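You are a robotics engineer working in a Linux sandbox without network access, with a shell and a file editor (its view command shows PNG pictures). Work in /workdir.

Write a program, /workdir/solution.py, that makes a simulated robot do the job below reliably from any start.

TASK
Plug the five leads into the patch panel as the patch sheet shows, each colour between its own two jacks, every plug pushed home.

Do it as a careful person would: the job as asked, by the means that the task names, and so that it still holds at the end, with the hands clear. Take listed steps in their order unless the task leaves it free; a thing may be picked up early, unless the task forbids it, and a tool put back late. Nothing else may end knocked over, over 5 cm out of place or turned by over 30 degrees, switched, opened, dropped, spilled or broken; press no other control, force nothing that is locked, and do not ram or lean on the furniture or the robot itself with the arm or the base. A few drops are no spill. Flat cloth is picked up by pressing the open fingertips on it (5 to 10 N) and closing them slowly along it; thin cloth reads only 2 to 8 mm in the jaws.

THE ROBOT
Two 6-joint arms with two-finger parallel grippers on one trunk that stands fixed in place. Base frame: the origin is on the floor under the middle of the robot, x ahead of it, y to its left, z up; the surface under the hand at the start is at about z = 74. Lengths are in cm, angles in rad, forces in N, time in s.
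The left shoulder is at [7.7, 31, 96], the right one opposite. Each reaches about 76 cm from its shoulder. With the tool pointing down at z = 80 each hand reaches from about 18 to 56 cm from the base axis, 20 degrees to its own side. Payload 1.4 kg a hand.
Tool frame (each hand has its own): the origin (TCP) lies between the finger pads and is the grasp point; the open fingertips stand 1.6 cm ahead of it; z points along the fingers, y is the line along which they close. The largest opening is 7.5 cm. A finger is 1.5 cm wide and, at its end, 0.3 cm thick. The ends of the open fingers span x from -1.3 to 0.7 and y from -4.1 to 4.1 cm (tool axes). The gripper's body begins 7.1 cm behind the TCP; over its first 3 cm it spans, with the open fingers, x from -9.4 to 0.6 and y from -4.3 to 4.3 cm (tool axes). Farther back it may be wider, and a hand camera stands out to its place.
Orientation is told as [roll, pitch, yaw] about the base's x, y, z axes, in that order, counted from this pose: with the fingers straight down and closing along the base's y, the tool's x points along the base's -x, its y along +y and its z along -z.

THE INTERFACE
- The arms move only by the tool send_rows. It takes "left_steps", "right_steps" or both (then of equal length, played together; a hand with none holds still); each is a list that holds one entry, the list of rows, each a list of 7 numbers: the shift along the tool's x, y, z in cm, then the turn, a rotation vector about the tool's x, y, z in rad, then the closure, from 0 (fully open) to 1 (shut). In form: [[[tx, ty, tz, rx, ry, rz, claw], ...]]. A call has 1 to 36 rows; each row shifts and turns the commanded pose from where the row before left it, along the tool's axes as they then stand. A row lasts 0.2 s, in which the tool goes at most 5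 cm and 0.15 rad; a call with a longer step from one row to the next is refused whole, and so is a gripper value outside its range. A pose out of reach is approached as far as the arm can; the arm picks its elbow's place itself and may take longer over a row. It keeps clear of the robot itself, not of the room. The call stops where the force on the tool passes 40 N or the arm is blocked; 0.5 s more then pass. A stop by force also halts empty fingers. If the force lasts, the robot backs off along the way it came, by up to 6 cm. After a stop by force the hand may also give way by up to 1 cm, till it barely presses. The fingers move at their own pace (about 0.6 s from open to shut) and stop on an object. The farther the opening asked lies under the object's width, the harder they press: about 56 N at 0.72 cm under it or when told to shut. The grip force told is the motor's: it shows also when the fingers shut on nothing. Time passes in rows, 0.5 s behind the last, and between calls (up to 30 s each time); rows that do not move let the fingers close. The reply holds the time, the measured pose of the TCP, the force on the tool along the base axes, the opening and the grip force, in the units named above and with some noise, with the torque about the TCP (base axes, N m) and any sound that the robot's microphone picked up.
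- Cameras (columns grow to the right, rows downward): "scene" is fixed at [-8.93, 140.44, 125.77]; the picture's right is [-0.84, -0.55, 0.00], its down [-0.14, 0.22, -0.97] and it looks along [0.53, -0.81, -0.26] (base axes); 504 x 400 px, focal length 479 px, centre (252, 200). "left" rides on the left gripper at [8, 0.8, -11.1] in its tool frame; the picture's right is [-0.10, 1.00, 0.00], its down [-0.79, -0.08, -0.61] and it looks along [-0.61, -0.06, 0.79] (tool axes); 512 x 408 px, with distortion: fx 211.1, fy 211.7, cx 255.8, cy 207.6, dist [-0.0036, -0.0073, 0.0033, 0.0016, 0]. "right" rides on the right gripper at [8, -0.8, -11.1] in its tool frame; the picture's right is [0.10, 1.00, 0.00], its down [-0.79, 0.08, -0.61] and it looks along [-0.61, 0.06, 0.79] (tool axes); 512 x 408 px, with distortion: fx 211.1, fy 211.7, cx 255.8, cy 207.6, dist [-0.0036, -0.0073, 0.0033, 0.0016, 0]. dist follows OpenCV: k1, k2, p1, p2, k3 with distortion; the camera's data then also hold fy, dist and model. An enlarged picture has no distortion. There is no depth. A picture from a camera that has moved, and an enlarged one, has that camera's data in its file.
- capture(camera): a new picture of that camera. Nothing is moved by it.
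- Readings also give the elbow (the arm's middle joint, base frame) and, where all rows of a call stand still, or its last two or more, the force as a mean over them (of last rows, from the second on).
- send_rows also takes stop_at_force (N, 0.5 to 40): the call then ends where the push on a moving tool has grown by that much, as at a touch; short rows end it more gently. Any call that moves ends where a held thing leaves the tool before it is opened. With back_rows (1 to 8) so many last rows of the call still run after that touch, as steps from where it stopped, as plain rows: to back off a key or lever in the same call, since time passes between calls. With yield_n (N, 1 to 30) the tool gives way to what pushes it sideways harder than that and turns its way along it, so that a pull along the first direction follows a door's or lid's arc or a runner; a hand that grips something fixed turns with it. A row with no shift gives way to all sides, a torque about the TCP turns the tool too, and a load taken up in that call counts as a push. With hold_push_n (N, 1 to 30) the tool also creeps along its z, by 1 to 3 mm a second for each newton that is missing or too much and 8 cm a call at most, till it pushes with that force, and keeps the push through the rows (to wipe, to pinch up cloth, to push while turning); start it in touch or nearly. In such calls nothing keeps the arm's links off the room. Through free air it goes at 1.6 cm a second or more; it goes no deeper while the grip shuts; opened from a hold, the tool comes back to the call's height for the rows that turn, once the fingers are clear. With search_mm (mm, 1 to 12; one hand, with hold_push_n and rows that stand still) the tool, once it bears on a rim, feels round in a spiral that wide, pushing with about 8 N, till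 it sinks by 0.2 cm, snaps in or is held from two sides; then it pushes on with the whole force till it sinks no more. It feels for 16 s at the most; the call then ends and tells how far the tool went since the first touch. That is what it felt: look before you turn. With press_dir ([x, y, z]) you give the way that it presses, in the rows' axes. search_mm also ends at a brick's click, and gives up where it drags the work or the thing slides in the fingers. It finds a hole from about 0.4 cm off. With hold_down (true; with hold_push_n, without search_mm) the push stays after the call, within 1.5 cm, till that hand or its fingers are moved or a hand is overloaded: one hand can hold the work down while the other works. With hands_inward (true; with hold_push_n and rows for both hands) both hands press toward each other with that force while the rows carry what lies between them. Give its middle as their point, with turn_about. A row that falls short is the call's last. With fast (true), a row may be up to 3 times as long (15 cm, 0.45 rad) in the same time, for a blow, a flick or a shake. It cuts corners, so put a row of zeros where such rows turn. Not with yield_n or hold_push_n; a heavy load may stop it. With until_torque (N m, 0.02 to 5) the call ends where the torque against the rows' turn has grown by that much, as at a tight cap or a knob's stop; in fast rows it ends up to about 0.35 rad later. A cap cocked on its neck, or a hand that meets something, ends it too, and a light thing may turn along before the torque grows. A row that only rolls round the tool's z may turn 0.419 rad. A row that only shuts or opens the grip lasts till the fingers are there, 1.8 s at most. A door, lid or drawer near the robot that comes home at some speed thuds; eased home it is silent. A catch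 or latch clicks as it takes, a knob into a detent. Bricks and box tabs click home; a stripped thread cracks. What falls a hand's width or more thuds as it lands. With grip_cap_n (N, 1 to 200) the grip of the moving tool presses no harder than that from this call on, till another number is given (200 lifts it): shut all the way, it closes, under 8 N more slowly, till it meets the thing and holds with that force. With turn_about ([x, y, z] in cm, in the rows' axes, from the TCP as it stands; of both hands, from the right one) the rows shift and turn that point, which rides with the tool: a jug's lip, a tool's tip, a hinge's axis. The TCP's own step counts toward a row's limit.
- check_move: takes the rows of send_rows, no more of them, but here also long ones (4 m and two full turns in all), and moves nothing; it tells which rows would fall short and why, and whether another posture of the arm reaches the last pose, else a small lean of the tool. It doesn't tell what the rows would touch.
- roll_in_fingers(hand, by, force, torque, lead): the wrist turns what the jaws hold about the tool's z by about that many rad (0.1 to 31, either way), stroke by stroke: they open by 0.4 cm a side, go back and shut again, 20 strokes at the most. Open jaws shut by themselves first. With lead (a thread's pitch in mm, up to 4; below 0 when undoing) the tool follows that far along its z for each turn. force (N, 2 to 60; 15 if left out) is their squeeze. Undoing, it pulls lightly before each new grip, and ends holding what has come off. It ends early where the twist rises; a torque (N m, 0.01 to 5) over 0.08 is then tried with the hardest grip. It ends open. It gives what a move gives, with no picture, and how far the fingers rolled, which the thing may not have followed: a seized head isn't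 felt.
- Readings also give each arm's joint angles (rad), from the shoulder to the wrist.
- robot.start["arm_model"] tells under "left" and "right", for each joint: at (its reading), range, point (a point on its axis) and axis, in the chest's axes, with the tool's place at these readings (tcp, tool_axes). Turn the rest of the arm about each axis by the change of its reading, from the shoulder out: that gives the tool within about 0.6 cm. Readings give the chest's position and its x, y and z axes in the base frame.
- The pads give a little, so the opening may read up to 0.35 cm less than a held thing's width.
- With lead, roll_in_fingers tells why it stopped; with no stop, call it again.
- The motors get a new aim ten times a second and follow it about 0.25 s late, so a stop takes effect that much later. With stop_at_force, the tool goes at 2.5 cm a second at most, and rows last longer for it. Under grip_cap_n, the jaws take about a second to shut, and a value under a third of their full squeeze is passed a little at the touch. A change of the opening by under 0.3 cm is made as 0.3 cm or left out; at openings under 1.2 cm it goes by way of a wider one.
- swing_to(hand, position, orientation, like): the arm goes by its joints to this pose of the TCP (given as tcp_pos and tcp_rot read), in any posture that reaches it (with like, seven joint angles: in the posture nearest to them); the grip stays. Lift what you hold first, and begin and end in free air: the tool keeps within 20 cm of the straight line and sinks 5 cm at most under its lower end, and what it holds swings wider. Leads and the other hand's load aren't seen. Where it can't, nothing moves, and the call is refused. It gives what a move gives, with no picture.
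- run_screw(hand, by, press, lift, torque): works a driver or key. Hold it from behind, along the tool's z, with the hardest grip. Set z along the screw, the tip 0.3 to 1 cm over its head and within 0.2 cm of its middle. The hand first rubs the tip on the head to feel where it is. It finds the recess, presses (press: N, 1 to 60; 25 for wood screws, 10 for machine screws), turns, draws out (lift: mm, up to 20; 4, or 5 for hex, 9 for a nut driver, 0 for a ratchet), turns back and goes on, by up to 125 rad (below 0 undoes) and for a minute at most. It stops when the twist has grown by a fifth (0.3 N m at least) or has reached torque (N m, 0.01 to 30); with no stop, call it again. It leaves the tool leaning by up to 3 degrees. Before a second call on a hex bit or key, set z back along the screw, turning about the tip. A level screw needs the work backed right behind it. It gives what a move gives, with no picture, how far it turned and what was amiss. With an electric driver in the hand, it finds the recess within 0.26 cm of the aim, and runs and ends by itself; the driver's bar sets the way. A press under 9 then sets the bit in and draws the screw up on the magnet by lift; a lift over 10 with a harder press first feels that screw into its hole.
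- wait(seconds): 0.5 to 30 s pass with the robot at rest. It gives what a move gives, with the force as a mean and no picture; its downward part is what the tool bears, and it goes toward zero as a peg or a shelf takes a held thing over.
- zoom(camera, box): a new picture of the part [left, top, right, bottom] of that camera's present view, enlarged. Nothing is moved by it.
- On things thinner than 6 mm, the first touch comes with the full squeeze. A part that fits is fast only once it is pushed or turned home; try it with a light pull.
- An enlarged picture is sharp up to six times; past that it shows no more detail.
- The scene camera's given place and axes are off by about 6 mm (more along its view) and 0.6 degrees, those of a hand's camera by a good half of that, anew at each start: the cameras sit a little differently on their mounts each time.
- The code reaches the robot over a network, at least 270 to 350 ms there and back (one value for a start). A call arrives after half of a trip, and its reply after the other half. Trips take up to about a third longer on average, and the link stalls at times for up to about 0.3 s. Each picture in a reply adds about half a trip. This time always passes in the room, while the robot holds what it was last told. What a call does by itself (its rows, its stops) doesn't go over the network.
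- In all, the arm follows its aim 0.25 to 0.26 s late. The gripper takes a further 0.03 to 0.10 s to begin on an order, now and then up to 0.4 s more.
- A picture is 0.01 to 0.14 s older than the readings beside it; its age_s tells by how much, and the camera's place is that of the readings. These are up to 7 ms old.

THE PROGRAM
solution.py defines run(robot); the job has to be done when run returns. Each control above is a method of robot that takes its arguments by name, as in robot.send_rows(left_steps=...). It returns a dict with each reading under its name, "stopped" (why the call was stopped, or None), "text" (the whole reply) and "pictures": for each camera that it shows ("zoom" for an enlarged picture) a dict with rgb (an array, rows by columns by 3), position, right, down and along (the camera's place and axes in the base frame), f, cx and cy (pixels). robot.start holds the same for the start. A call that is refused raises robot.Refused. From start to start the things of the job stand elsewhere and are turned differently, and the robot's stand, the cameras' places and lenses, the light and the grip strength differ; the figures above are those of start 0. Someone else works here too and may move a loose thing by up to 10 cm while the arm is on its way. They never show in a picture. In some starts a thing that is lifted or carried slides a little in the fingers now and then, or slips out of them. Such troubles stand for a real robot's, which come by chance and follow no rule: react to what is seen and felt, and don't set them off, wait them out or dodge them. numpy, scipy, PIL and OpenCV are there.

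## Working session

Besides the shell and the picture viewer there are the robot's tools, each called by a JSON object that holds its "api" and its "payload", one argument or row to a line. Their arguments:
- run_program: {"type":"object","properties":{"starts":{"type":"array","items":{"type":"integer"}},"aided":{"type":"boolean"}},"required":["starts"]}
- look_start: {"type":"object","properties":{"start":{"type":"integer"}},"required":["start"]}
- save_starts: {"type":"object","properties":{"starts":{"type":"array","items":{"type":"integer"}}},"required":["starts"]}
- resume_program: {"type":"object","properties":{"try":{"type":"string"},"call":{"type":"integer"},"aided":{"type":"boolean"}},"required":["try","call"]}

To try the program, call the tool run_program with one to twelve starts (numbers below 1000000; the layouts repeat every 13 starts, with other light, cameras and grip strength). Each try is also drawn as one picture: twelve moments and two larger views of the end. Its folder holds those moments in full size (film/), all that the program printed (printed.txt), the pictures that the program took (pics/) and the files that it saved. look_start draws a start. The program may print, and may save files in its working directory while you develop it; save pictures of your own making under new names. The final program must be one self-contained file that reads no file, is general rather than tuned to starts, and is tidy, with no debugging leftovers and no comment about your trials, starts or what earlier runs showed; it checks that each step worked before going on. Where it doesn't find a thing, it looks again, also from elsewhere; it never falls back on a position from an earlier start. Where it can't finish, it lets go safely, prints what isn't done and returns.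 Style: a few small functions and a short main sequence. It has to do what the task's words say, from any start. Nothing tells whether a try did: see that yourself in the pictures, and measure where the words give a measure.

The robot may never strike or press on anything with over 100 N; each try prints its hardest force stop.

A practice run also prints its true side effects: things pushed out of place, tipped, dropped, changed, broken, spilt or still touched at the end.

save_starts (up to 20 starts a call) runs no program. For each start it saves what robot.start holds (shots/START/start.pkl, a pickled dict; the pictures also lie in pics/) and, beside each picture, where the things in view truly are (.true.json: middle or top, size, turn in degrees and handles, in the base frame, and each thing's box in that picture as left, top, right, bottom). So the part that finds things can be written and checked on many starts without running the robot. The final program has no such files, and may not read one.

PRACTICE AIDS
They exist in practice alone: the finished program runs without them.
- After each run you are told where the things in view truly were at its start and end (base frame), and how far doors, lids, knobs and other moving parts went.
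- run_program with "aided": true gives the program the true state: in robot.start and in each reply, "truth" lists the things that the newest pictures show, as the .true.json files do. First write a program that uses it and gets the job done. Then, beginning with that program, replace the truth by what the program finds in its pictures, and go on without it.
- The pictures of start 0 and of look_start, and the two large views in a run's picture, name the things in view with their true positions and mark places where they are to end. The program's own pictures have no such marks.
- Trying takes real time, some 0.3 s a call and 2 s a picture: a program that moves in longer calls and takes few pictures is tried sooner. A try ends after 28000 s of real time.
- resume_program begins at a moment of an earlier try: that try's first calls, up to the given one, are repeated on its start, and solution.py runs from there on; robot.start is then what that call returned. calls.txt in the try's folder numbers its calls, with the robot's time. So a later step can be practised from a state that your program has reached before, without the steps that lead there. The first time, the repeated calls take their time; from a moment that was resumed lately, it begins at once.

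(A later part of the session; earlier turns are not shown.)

{"api": "run_program", "payload": {
  "starts": [1001,1002,1003,1004,1005,1006,1007,1008,1009,1010,1011,1013]
}}

```text
start 1001: the program ran to its end; ended at 1019 s after 543 calls; force stops 0; side effects: none; picture: runs/039_start1001/film.png
truly, at the start (base frame, cm): red patch lead middle [27.8, -30.3, 74.3]; red jack plug middle [42.0, -28.0, 74.7], turned -90.0 degrees; red jack plug middle [42.0, -32.8, 74.7], turned -90.0 degrees; yellow patch lead middle [42.5, -43.4, 74.3]; yellow jack plug middle [56.8, -44.6, 74.7], turned -104.0 degrees; yellow jack plug middle [55.7, -49.2, 74.7], turned -104.0 degrees; green patch lead middle [35.9, 40.5, 74.3]; green jack plug middle [49.7, 44.6, 74.7], turned -83.0 degrees; green jack plug middle [50.3, 39.9, 74.7], turned -83.0 degrees; blue patch lead middle [41.4, 30.6, 74.3]; blue jack plug middle [55.6, 32.9, 74.7], turned -90.0 degrees; blue jack plug middle [55.6, 28.1, 74.7], turned -90.0 degrees; white patch lead middle [30.4, -13.6, 74.3]; white jack plug middle [24.4, -0.5, 74.7], turned 15.0 degrees; white jack plug middle [29.0, 0.7, 74.7], turned 15.0 degrees
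truly, at the end (base frame, cm): red patch lead middle [34.2, 5.4, 77.2]; red jack plug middle [47.1, 0.7, 77.8], turned -90.0 degrees; red jack plug middle [47.1, 11.2, 81.2], turned -90.0 degrees; yellow patch lead middle [33.9, 12.5, 78.5]; yellow jack plug middle [47.1, 7.7, 77.8], turned -90.0 degrees; yellow jack plug middle [47.1, 18.2, 81.2], turned -90.0 degrees; green patch lead middle [35.2, 5.7, 77.2]; green jack plug middle [47.1, -2.8, 81.2], turned -90.0 degrees; green jack plug middle [47.1, 14.7, 77.8], turned -90.0 degrees; blue patch lead middle [34.6, -11.1, 77.7]; blue jack plug middle [47.1, -13.3, 77.8], turned -90.0 degrees; blue jack plug middle [47.1, -16.8, 81.2], turned 90.0 degrees; white patch lead middle [34.9, -3.6, 76.5]; white jack plug middle [47.1, -6.3, 77.8], turned -90.0 degrees; white jack plug middle [47.1, 4.2, 81.2], turned -90.0 degrees

start 1002: the program ran to its end; ended at 1034 s after 555 calls; force stops 0; side effects: none; picture: runs/039_start1002/film.png
truly, at the start (base frame, cm): red patch lead middle [46.8, -37.1, 74.4]; red jack plug middle [60.1, -31.6, 74.7], turned -78.0 degrees; red jack plug middle [61.1, -36.3, 74.7], turned -78.0 degrees; yellow patch lead middle [35.9, -41.8, 74.3]; yellow jack plug middle [48.7, -35.1, 74.7], turned -72.0 degrees; yellow jack plug middle [50.2, -39.7, 74.7], turned -72.0 degrees; green patch lead middle [38.3, 57.9, 73.8]; green jack plug middle [51.3, 51.6, 74.7], turned -127.0 degrees; green jack plug middle [48.4, 47.7, 74.7], turned -127.0 degrees; blue patch lead middle [29.1, 25.4, 74.3]; blue jack plug middle [40.7, 32.0, 74.7], turned -55.0 degrees; blue jack plug middle [43.5, 28.0, 74.7], turned -55.0 degrees; white patch lead middle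 [39.6, 10.4, 74.3]; white jack plug middle [29.7, 20.9, 74.7], turned 34.0 degrees; white jack plug middle [33.7, 23.5, 74.7], turned 34.0 degrees
truly, at the end (base frame, cm): red patch lead middle [34.5, 11.7, 76.3]; red jack plug middle [47.1, 5.7, 77.8], turned -90.0 degrees; red jack plug middle [47.1, 16.2, 81.2], turned -90.0 degrees; yellow patch lead middle [34.2, 17.9, 77.2]; yellow jack plug middle [47.1, 12.7, 77.8], turned -90.0 degrees; yellow jack plug middle [47.1, 23.2, 81.2], turned -90.0 degrees; green patch lead middle [35.1, 10.5, 77.7]; green jack plug middle [47.1, 2.2, 81.2], turned -90.0 degrees; green jack plug middle [47.1, 19.7, 77.8], turned -90.0 degrees; blue patch lead middle [33.8, -9.9, 76.9]; blue jack plug middle [47.1, -11.8, 81.2], turned -90.0 degrees; blue jack plug middle [47.1, -8.3, 77.8], turned -90.0 degrees; white patch lead middle [42.6, -0.1, 76.3]; white jack plug middle [47.1, 9.2, 81.2], turned -90.0 degrees; white jack plug middle [47.1, -1.3, 77.8], turned -90.0 degrees

start 1003: the program ran to its end; ended at 1045 s after 553 calls; force stops 0; side effects: none; picture: runs/039_start1003/film.png
truly, at the start (base frame, cm): red patch lead middle [28.9, -23.9, 74.3]; red jack plug middle [43.1, -21.4, 74.7], turned -89.0 degrees; red jack plug middle [43.1, -26.2, 74.7], turned -89.0 degrees; yellow patch lead middle [46.0, -42.7, 74.2]; yellow jack plug middle [56.0, -32.3, 74.7], turned -53.0 degrees; yellow jack plug middle [58.9, -36.2, 74.7], turned -53.0 degrees; green patch lead middle [44.7, 43.8, 74.3]; green jack plug middle [59.0, 45.4, 74.7], turned -93.0 degrees; green jack plug middle [58.7, 40.6, 74.7], turned -93.0 degrees; blue patch lead middle [26.7, 32.4, 74.3]; blue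 jack plug middle [38.6, 40.5, 74.7], turned -65.0 degrees; blue jack plug middle [40.6, 36.2, 74.7], turned -65.0 degrees; white patch lead middle [36.9, 0.6, 74.3]; white jack plug middle [26.3, 10.3, 74.7], turned 38.0 degrees; white jack plug middle [30.0, 13.3, 74.7], turned 38.0 degrees
truly, at the end (base frame, cm): red patch lead middle [34.1, 15.7, 77.2]; red jack plug middle [47.1, 10.7, 77.8], turned -90.0 degrees; red jack plug middle [47.1, 21.2, 81.2], turned -90.0 degrees; yellow patch lead middle [33.9, 22.3, 78.5]; yellow jack plug middle [47.1, 17.7, 77.8], turned -90.0 degrees; yellow jack plug middle [47.1, 28.2, 81.2], turned -90.0 degrees; green patch lead middle [35.2, 15.8, 77.2]; green jack plug middle [47.1, 7.2, 81.2], turned -90.0 degrees; green jack plug middle [47.1, 24.7, 77.8], turned -90.0 degrees; blue patch lead middle [33.6, -4.4, 76.9]; blue jack plug middle [47.1, -6.8, 81.2], turned -90.0 degrees; blue jack plug middle [47.1, -3.3, 77.8], turned -90.0 degrees; white patch lead middle [34.4, 9.9, 76.5]; white jack plug middle [47.1, 3.7, 77.8], turned -90.0 degrees; white jack plug middle [47.1, 14.2, 81.2], turned -90.0 degrees

start 1004: the program ran to its end; ended at 965 s after 529 calls; force stops 0; side effects: none; picture: runs/039_start1004/film.png
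truly, at the start (base frame, cm): red patch lead middle [44.6, -32.0, 74.3]; red jack plug middle [59.0, -31.4, 74.7], turned -97.0 degrees; red jack plug middle [58.4, -36.1, 74.7], turned -97.0 degrees; yellow patch lead middle [38.0, -49.7, 73.8]; yellow jack plug middle [49.7, -41.6, 74.7], turned -63.0 degrees; yellow jack plug middle [51.8, -45.9, 74.7], turned -64.0 degrees; green patch lead middle [35.3, 46.4, 74.3]; green jack plug middle [49.1, 50.3, 74.7], turned -83.0 degrees; green jack plug middle [49.6, 45.5, 74.7], turned -83.0 degrees; blue patch lead middle [29.9, 29.3, 74.3]; blue jack plug middle [43.3, 34.6, 74.7], turned -78.0 degrees; blue jack plug middle [44.3, 29.9, 74.7], turned -78.0 degrees; white patch lead middle [41.0, -6.8, 74.3]; white jack plug middle [35.5, 6.5, 74.7], turned 13.0 degrees; white jack plug middle [40.1, 7.6, 74.7], turned 13.0 degrees
truly, at the end (base frame, cm): red patch lead middle [34.2, 10.6, 77.0]; red jack plug middle [47.1, 5.7, 77.8], turned -90.0 degrees; red jack plug middle [47.1, 16.2, 81.2], turned -90.0 degrees; yellow patch lead middle [34.0, 17.9, 78.2]; yellow jack plug middle [47.1, 12.7, 77.8], turned -90.0 degrees; yellow jack plug middle [47.1, 23.2, 81.2], turned -90.0 degrees; green patch lead middle [35.2, 10.6, 77.2]; green jack plug middle [47.1, 2.2, 81.2], turned -90.0 degrees; green jack plug middle [47.1, 19.7, 77.8], turned -90.0 degrees; blue patch lead middle [33.7, -11.4, 76.9]; blue jack plug middle [47.1, -11.8, 81.2], turned -90.0 degrees; blue jack plug middle [47.1, -8.3, 77.8], turned -90.0 degrees; white patch lead middle [34.6, 4.6, 76.3]; white jack plug middle [47.1, -1.3, 77.8], turned -90.0 degrees; white jack plug middle [47.1, 9.2, 81.2], turned -89.0 degrees

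start 1005: the program ran to its end; ended at 1037 s after 546 calls; force stops 0; side effects: none; picture: runs/039_start1005/film.png
truly, at the start (base frame, cm): red patch lead middle [39.2, -22.8, 74.3]; red jack plug middle [53.3, -25.2, 74.7], turned -109.0 degrees; red jack plug middle [51.8, -29.7, 74.7], turned -109.0 degrees; yellow patch lead middle [35.1, -47.4, 74.3]; yellow jack plug middle [46.7, -38.9, 74.7], turned -63.0 degrees; yellow jack plug middle [48.9, -43.1, 74.7], turned -63.0 degrees; green patch lead middle [28.1, 37.6, 74.3]; green jack plug middle [39.4, 46.3, 74.7], turned -60.0 degrees; green jack plug middle [41.6, 42.7, 74.7], turned -64.0 degrees; blue patch lead middle [40.1, 35.8, 74.3]; blue jack plug middle [53.9, 39.6, 74.7], turned -85.0 degrees; blue jack plug middle [54.6, 34.9, 74.7], turned -84.0 degrees; white patch lead middle [32.5, 5.6, 74.3]; white jack plug middle [23.9, 17.1, 74.7], turned 27.0 degrees; white jack plug middle [28.1, 19.3, 74.7], turned 27.0 degrees
truly, at the end (base frame, cm): red patch lead middle [39.7, 14.2, 76.0]; red jack plug middle [47.1, 16.2, 81.2], turned -90.0 degrees; red jack plug middle [47.1, 5.7, 77.8], turned -90.0 degrees; yellow patch lead middle [34.3, 18.6, 77.0]; yellow jack plug middle [47.1, 12.7, 77.8], turned -90.0 degrees; yellow jack plug middle [47.1, 23.2, 81.2], turned -90.0 degrees; green patch lead middle [35.3, 10.5, 77.0]; green jack plug middle [47.1, 2.2, 81.2], turned -90.0 degrees; green jack plug middle [47.1, 19.7, 77.8], turned -90.0 degrees; blue patch lead middle [34.8, -7.2, 76.4]; blue jack plug middle [47.1, -11.8, 81.2], turned -90.0 degrees; blue jack plug middle [47.1, -8.3, 77.8], turned -90.0 degrees; white patch lead middle [42.8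, -0.4, 76.1]; white jack plug middle [47.1, 9.2, 81.2], turned -90.0 degrees; white jack plug middle [47.1, -1.3, 77.8], turned -91.0 degrees

start 1006: the program ran to its end; ended at 1062 s after 551 calls; force stops 0; side effects: none; picture: runs/039_start1006/film.png
truly, at the start (base frame, cm): red patch lead middle [40.5, -28.7, 74.3]; red jack plug middle [54.9, -29.4, 74.7], turned -83.0 degrees; yellow patch lead middle [32.2, -42.4, 74.3]; yellow jack plug middle [42.8, -32.8, 74.7], turned -57.0 degrees; yellow jack plug middle [45.4, -36.8, 74.7], turned -57.0 degrees; green patch lead middle [35.8, 55.7, 74.2]; green jack plug middle [49.6, 51.6, 74.7], turned -117.0 degrees; green jack plug middle [47.5, 47.3, 74.7], turned -117.0 degrees; blue patch lead middle [41.0, 40.5, 74.3]; blue jack plug middle [55.3, 41.8, 74.7], turned -95.0 degrees; blue jack plug middle [54.9, 37.0, 74.7], turned -95.0 degrees; white patch lead middle [38.2, 0.5, 74.3]; white jack plug middle [28.8, 11.4, 74.7], turned 31.0 degrees; white jack plug middle [32.9, 13.9, 74.7], turned 31.0 degrees; patch sheet middle [73.1, 8.8, 92.3], turned -90.0 degrees
truly, at the end (base frame, cm): red patch lead middle [37.0, 13.7, 77.0]; red jack plug middle [47.1, 16.2, 81.2], turned 90.0 degrees; red jack plug middle [47.1, 5.7, 77.8], turned -90.0 degrees; yellow patch lead middle [34.1, 17.4, 77.2]; yellow jack plug middle [47.1, 12.7, 77.8], turned -90.0 degrees; yellow jack plug middle [47.1, 23.2, 81.2], turned -90.0 degrees; green patch lead middle [35.2, 10.5, 77.3]; green jack plug middle [47.1, 2.2, 81.2], turned -90.0 degrees; green jack plug middle [47.1, 19.7, 77.8], turned -90.0 degrees; blue patch lead middle [34.4, -7.3, 76.6]; blue jack plug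 middle [47.1, -11.8, 81.2], turned -90.0 degrees; blue jack plug middle [47.1, -8.3, 77.8], turned -90.0 degrees; white patch lead middle [37.4, 1.6, 76.1]; white jack plug middle [47.1, 9.2, 81.2], turned -90.0 degrees; white jack plug middle [47.1, -1.3, 77.8], turned -90.0 degrees

start 1007: the program ran to its end; ended at 1030 s after 541 calls; force stops 0; side effects: none; picture: runs/039_start1007/film.png
truly, at the start (base frame, cm): red patch lead middle [30.9, -23.8, 74.5]; red jack plug middle [41.3, -13.8, 74.7], turned 136.0 degrees; red jack plug middle [43.1, -18.1, 74.8], turned 108.0 degrees; yellow patch lead middle [29.5, -40.7, 74.3]; yellow jack plug middle [41.5, -32.7, 74.7], turned -66.0 degrees; yellow jack plug middle [43.4, -37.1, 74.7], turned -66.0 degrees; green patch lead middle [37.4, 48.9, 74.3]; green jack plug middle [48.8, 57.7, 74.7], turned -62.0 degrees; green jack plug middle [51.0, 53.5, 74.7], turned -62.0 degrees; blue patch lead middle [29.0, 38.9, 74.3]; blue jack plug middle [42.7, 34.4, 74.7], turned -118.0 degrees; blue jack plug middle [40.4, 30.1, 74.7], turned -118.0 degrees; white patch lead middle [30.1, -6.2, 74.5]; white jack plug middle [24.4, 6.8, 74.7], turned -155.0 degrees; white jack plug middle [29.2, 7.5, 74.8], turned 179.0 degrees
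truly, at the end (base frame, cm): red patch lead middle [34.2, 16.3, 77.5]; red jack plug middle [47.1, 10.7, 77.8], turned 90.0 degrees; red jack plug middle [47.1, 21.2, 81.2], turned -89.0 degrees; yellow patch lead middle [33.9, 21.9, 79.3]; yellow jack plug middle [47.1, 17.7, 77.8], turned -90.0 degrees; yellow jack plug middle [47.1, 28.2, 81.2], turned -90.0 degrees; green patch lead middle [35.2, 16.0, 77.3]; green jack plug middle [47.1, 7.2, 81.2], turned -90.0 degrees; green jack plug middle [47.1, 24.7, 77.8], turned -90.0 degrees; blue patch lead middle [33.5, -5.4, 76.9]; blue jack plug middle [47.1, -6.8, 81.2], turned -90.0 degrees; blue jack plug middle [47.1, -3.3, 77.8], turned -90.0 degrees; white patch lead middle [33.7, 10.5, 76.9]; white jack plug middle [47.1, 3.7, 77.8], turned 90.0 degrees; white jack plug middle [47.1, 14.2, 81.2], turned 90.0 degrees

start 1008: the program ran to its end; ended at 1006 s after 531 calls; force stops 0; side effects: none; picture: runs/039_start1008/film.png
truly, at the start (base frame, cm): red patch lead middle [42.6, -38.0, 74.3]; red jack plug middle [54.2, -29.4, 74.7], turned -63.0 degrees; red jack plug middle [56.4, -33.7, 74.7], turned -63.0 degrees; yellow patch lead middle [42.6, -49.1, 73.9]; yellow jack plug middle [54.2, -40.8, 74.7], turned -63.0 degrees; yellow jack plug middle [56.4, -45.1, 74.7], turned -63.0 degrees; green patch lead middle [42.7, 49.9, 74.3]; green jack plug middle [56.6, 46.2, 74.7], turned -114.0 degrees; green jack plug middle [54.6, 41.8, 74.7], turned -114.0 degrees; blue patch lead middle [26.6, 39.1, 74.3]; blue jack plug middle [40.7, 35.9, 74.7], turned -112.0 degrees; blue jack plug middle [38.8, 31.5, 74.7], turned -112.0 degrees; white patch lead middle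 [43.7, 9.0, 74.3]; white jack plug middle [38.3, 22.4, 74.7], turned 13.0 degrees; white jack plug middle [43.0, 23.4, 74.7], turned 13.0 degrees; patch sheet middle [74.2, 11.2, 92.3], turned -87.0 degrees
truly, at the end (base frame, cm): red patch lead middle [34.5, 11.2, 76.6]; red jack plug middle [47.1, 5.7, 77.8], turned -90.0 degrees; red jack plug middle [47.1, 16.2, 81.2], turned -90.0 degrees; yellow patch lead middle [34.1, 18.1, 77.6]; yellow jack plug middle [47.1, 12.7, 77.8], turned -90.0 degrees; yellow jack plug middle [47.1, 23.2, 81.2], turned -90.0 degrees; green patch lead middle [35.1, 10.6, 77.5]; green jack plug middle [47.1, 2.2, 81.2], turned -90.0 degrees; green jack plug middle [47.1, 19.7, 77.8], turned -90.0 degrees; blue patch lead middle [33.7, -11.5, 77.0]; blue jack plug middle [47.1, -11.8, 81.2], turned -90.0 degrees; blue jack plug middle [47.1, -8.3, 77.8], turned -90.0 degrees; white patch lead middle [37.6, 1.0, 76.1]; white jack plug middle [47.1, 9.2, 81.2], turned -90.0 degrees; white jack plug middle [47.1, -1.3, 77.8], turned -90.0 degrees

start 1009: the program ran to its end; ended at 1116 s after 588 calls; force stops 0; side effects: none; picture: runs/039_start1009/film.png
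truly, at the start (base frame, cm): red patch lead middle [27.1, -9.7, 74.4]; red jack plug middle [39.9, -16.2, 74.7], turned -126.0 degrees; red jack plug middle [36.8, -20.3, 74.7], turned -126.0 degrees; yellow patch lead middle [43.3, -37.4, 74.3]; yellow jack plug middle [57.2, -40.7, 74.7], turned -113.0 degrees; yellow jack plug middle [55.4, -45.2, 74.7], turned -113.0 degrees; green patch lead middle [48.6, 41.3, 74.3]; green jack plug middle [58.4, 51.9, 74.7], turned -55.0 degrees; green jack plug middle [61.3, 48.1, 74.7], turned -53.0 degrees; blue patch lead middle [39.8, 41.3, 74.6]; blue jack plug middle [53.7, 38.3, 74.7], turned -111.0 degrees; blue jack plug middle [52.7, 34.6, 74.7], turned -113.0 degrees; white patch lead middle [31.7, 0.2, 74.7]; white jack plug middle [37.3, 13.0, 74.7], turned 162.0 degrees; white jack plug middle [39.4, 11.8, 74.9], turned 139.0 degrees
truly, at the end (base frame, cm): red patch lead middle [36.3, 9.4, 76.8]; red jack plug middle [47.1, 5.7, 77.8], turned -90.0 degrees; red jack plug middle [47.1, 16.2, 81.2], turned -90.0 degrees; yellow patch lead middle [34.9, 15.5, 77.7]; yellow jack plug middle [47.1, 23.2, 81.2], turned -90.0 degrees; yellow jack plug middle [47.1, 12.7, 77.8], turned -90.0 degrees; green patch lead middle [35.1, 10.6, 77.2]; green jack plug middle [47.1, 2.2, 81.2], turned -90.0 degrees; green jack plug middle [47.1, 19.7, 77.8], turned -90.0 degrees; blue patch lead middle [33.6, -11.2, 77.0]; blue jack plug middle [47.1, -11.8, 81.2], turned -90.0 degrees; blue jack plug middle [47.1, -8.3, 77.8], turned -90.0 degrees; white patch lead middle [34.3, 5.9, 77.2]; white jack plug middle [47.1, -1.3, 77.8], turned 89.0 degrees; white jack plug middle [47.1, 9.2, 81.2], turned 90.0 degrees

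start 1010: the program ran to its end; ended at 1105 s after 572 calls; force stops 0; side effects: none; picture: runs/039_start1010/film.png
truly, at the start (base frame, cm): red patch lead middle [43.9, -22.7, 74.3]; red jack plug middle [58.0, -25.7, 74.7], turned -112.0 degrees; red jack plug middle [56.2, -30.2, 74.7], turned -112.0 degrees; yellow patch lead middle [30.3, -36.7, 74.3]; yellow jack plug middle [44.6, -37.7, 74.7], turned -103.0 degrees; yellow jack plug middle [43.5, -42.3, 74.7], turned -103.0 degrees; green patch lead middle [29.1, 46.5, 74.3]; green jack plug middle [43.5, 46.2, 74.7], turned -100.0 degrees; green jack plug middle [42.7, 41.5, 74.7], turned -100.0 degrees; blue patch lead middle [28.1, 33.9, 74.3]; blue jack plug middle [42.5, 34.5, 74.7], turned -98.0 degrees; blue jack plug middle [41.9, 29.7, 74.7], turned -98.0 degrees; white patch lead middle [30.4, 10.4, 74.3]; white jack plug middle [24.5, 23.5, 74.7], turned 15.0 degrees; white jack plug middle [29.1, 24.8, 74.7], turned 15.0 degrees
truly, at the end (base frame, cm): red patch lead middle [36.2, 14.1, 76.3]; red jack plug middle [47.1, 16.2, 81.2], turned -90.0 degrees; red jack plug middle [47.1, 5.7, 77.8], turned -90.0 degrees; yellow patch lead middle [34.3, 18.4, 77.1]; yellow jack plug middle [47.1, 12.7, 77.8], turned -90.0 degrees; yellow jack plug middle [47.1, 23.2, 81.2], turned -90.0 degrees; green patch lead middle [35.3, 10.5, 77.0]; green jack plug middle [47.1, 2.2, 81.2], turned -91.0 degrees; green jack plug middle [47.1, 19.7, 77.8], turned -90.0 degrees; blue patch lead middle [33.5, -10.6, 76.9]; blue jack plug middle [47.1, -11.8, 81.2], turned -90.0 degrees; blue jack plug middle [47.1, -8.3, 77.8], turned -90.0 degrees; white patch lead middle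 [42.8, -0.3, 76.2]; white jack plug middle [47.1, 9.2, 81.2], turned -90.0 degrees; white jack plug middle [47.1, -1.3, 77.8], turned -91.0 degrees

start 1011: the program ran to its end; ended at 998 s after 536 calls; force stops 0; side effects: none; picture: runs/039_start1011/film.png
truly, at the start (base frame, cm): red patch lead middle [45.0, -33.1, 74.3]; red jack plug middle [58.9, -29.6, 74.7], turned -85.0 degrees; red jack plug middle [59.3, -34.4, 74.7], turned -85.0 degrees; yellow patch lead middle [37.8, -45.5, 74.3]; yellow jack plug middle [48.9, -36.4, 74.8], turned -60.0 degrees; yellow jack plug middle [51.3, -40.7, 74.7], turned -61.0 degrees; green patch lead middle [44.5, 50.4, 74.3]; green jack plug middle [58.9, 49.6, 74.7], turned -103.0 degrees; green jack plug middle [57.8, 44.9, 74.7], turned -103.0 degrees; blue patch lead middle [26.3, 28.4, 74.3]; blue jack plug middle [38.6, 35.8, 74.7], turned -69.0 degrees; blue jack plug middle [40.4, 31.4, 74.7], turned -69.0 degrees; white patch lead middle [31.3, -9.5, 74.3]; white jack plug middle [29.1, 4.7, 74.7], turned -1.0 degrees; white jack plug middle [33.9, 4.6, 74.7], turned -1.0 degrees
truly, at the end (base frame, cm): red patch lead middle [34.2, 10.5, 77.1]; red jack plug middle [47.1, 5.7, 77.8], turned -90.0 degrees; red jack plug middle [47.1, 16.2, 81.2], turned -90.0 degrees; yellow patch lead middle [33.9, 17.7, 78.4]; yellow jack plug middle [47.1, 12.7, 77.8], turned -90.0 degrees; yellow jack plug middle [47.1, 23.2, 81.2], turned -90.0 degrees; green patch lead middle [35.2, 10.6, 77.2]; green jack plug middle [47.1, 2.2, 81.2], turned -90.0 degrees; green jack plug middle [47.1, 19.7, 77.8], turned -90.0 degrees; blue patch lead middle [33.7, -11.5, 76.9]; blue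 jack plug middle [47.1, -11.8, 81.2], turned -90.0 degrees; blue jack plug middle [47.1, -8.3, 77.8], turned -90.0 degrees; white patch lead middle [34.4, 4.7, 76.4]; white jack plug middle [47.1, -1.3, 77.8], turned -90.0 degrees; white jack plug middle [47.1, 9.2, 81.2], turned -90.0 degrees

start 1013: the program ran to its end; ended at 971 s after 534 calls; force stops 0; side effects: none; picture: runs/039_start1013/film.png
truly, at the start (base frame, cm): red patch lead middle [27.2, -24.4, 74.3]; red jack plug middle [37.9, -14.8, 74.7], turned -57.0 degrees; red jack plug middle [40.5, -18.9, 74.7], turned -57.0 degrees; yellow patch lead middle [43.2, -30.9, 74.3]; yellow jack plug middle [57.5, -29.5, 74.7], turned -94.0 degrees; yellow jack plug middle [57.2, -34.3, 74.7], turned -94.0 degrees; green patch lead middle [32.4, 42.5, 74.3]; green jack plug middle [46.2, 46.5, 74.7], turned -83.0 degrees; green jack plug middle [46.7, 41.7, 74.7], turned -83.0 degrees; blue patch lead middle [45.4, 39.5, 74.3]; blue jack plug middle [59.7, 42.6, 74.7], turned -106.0 degrees; blue jack plug middle [58.3, 38.0, 74.7], turned -106.0 degrees; white patch lead middle [42.2, 11.1, 74.3]; white jack plug middle [33.4, 22.4, 74.7], turned 30.0 degrees; white jack plug middle [37.5, 24.8, 74.7], turned 30.0 degrees
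truly, at the end (base frame, cm): red patch lead middle [34.9, 13.1, 76.8]; red jack plug middle [47.1, 5.7, 77.8], turned -90.0 degrees; red jack plug middle [47.1, 16.2, 81.2], turned -90.0 degrees; yellow patch lead middle [34.4, 16.7, 77.1]; yellow jack plug middle [47.1, 12.7, 77.8], turned -90.0 degrees; yellow jack plug middle [47.1, 23.2, 81.2], turned -90.0 degrees; green patch lead middle [35.0, 10.7, 77.8]; green jack plug middle [47.1, 2.2, 81.2], turned -90.0 degrees; green jack plug middle [47.1, 19.7, 77.8], turned -90.0 degrees; blue patch lead middle [36.9, -16.5, 77.5]; blue jack plug middle [47.1, -11.8, 81.2], turned -90.0 degrees; blue jack plug middle [47.1, -8.3, 77.8], turned -90.0 degrees; white patch lead middle [39.6, 2.1, 76.0]; white jack plug middle [47.1, 9.2, 81.2], turned -90.0 degrees; white jack plug middle [47.1, -1.3, 77.8], turned -90.0 degrees
```

```bash
cd /workdir; md5sum solution.py runs/039_start1013/solution.py; cat runs/039_start*/printed.txt | sort | uniq -c | head; ls runs/039_start1013/pics | grep png | sed -n '18,30p'; ls runs/039_start1013/pics | grep png | tail -3
```

```text
310dccb9f85cdd48f13fa16988989246  solution.py
310dccb9f85cdd48f13fa16988989246  runs/039_start1013/solution.py
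038_zoom.png
041_zoom.png
043_zoom.png
046_zoom.png
049_zoom.png
051_zoom.png
052_zoom.png
054_zoom.png
055_zoom.png
056_zoom.png
057_zoom.png
059_zoom.png
060_zoom.png
583_zoom.png
585_zoom.png
587_zoom.png
```

View /workdir/runs/039_start1013/film.png

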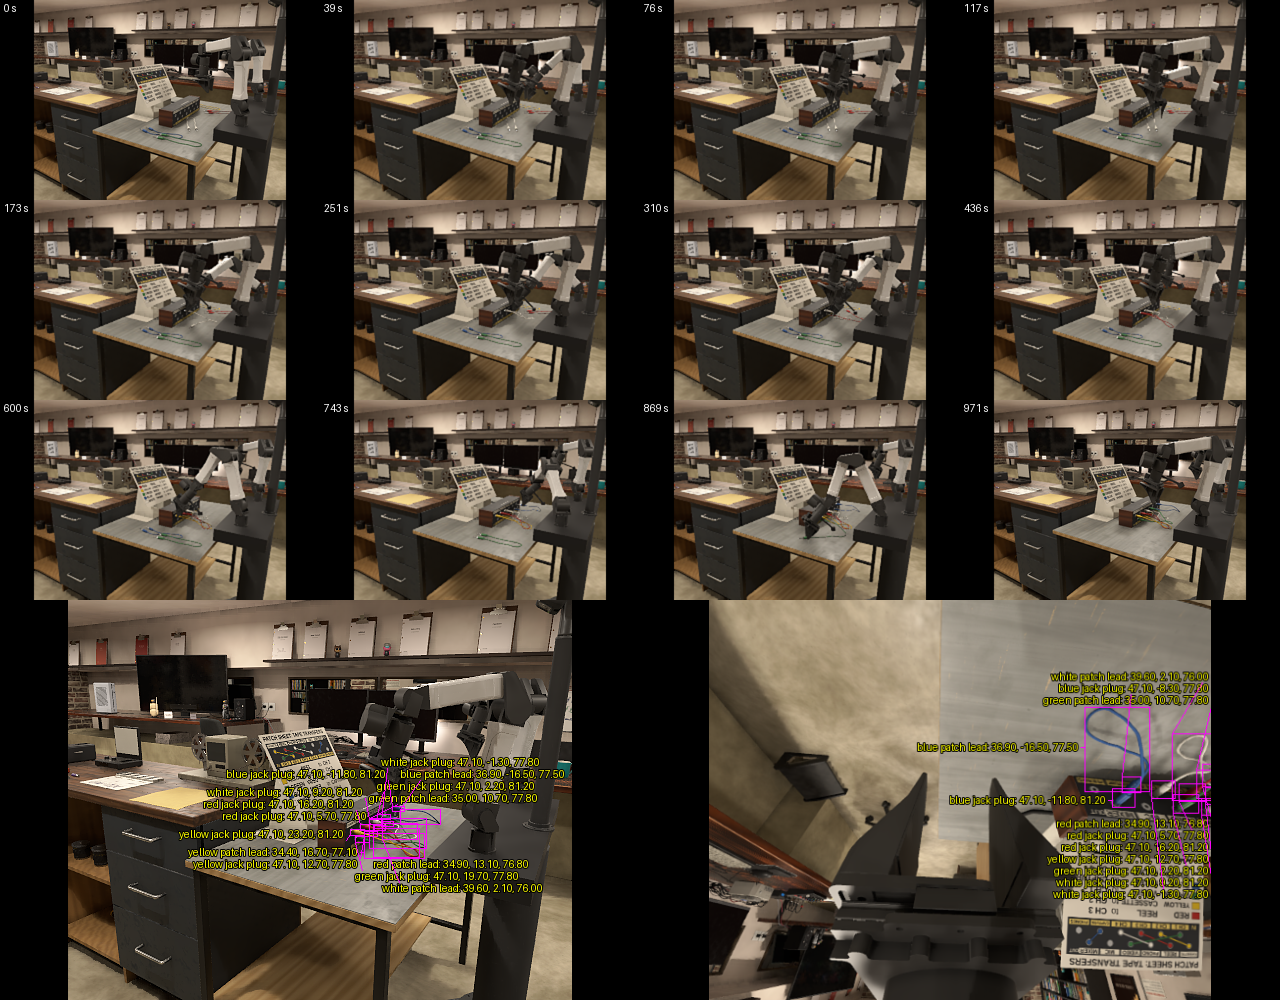

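```bash
cd /workdir && md5sum solution.py dev_v8/final.py && wc -l solution.py && python -c "import ast;ast.parse(open('solution.py').read());print('parses')" && grep -nE "open\(|imread|imwrite|pickle|truth|\.save\(|np\.load" solution.py; grep -n "^import\|^from" solution.py; sed -n '/^def run/,$p' solution.py; ls -d runs/039*
```

```text
310dccb9f85cdd48f13fa16988989246  solution.py
310dccb9f85cdd48f13fa16988989246  dev_v8/final.py
1207 solution.py
parses
7:from functools import lru_cache
8:from itertools import product
10:import cv2
11:import numpy as np
12:from scipy.optimize import least_squares
13:from scipy.spatial.transform import Rotation
def run(robot):
    job = Job(robot)
    try:
        learn_geometry(job)
        read_sheet(job)
        connect_all(job, survey(job))
    except (Unfinished, robot.Refused) as reason:
        print("Stopped:", reason)
    clear_hands(job)
    for colour in job.undone():
        print(f"Not done: the {colour} lead is not plugged in at both ends.")
runs/039_start1001
runs/039_start1002
runs/039_start1003
runs/039_start1004
runs/039_start1005
runs/039_start1006
runs/039_start1007
runs/039_start1008
runs/039_start1009
runs/039_start1010
runs/039_start1011
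runs/039_start1013
```

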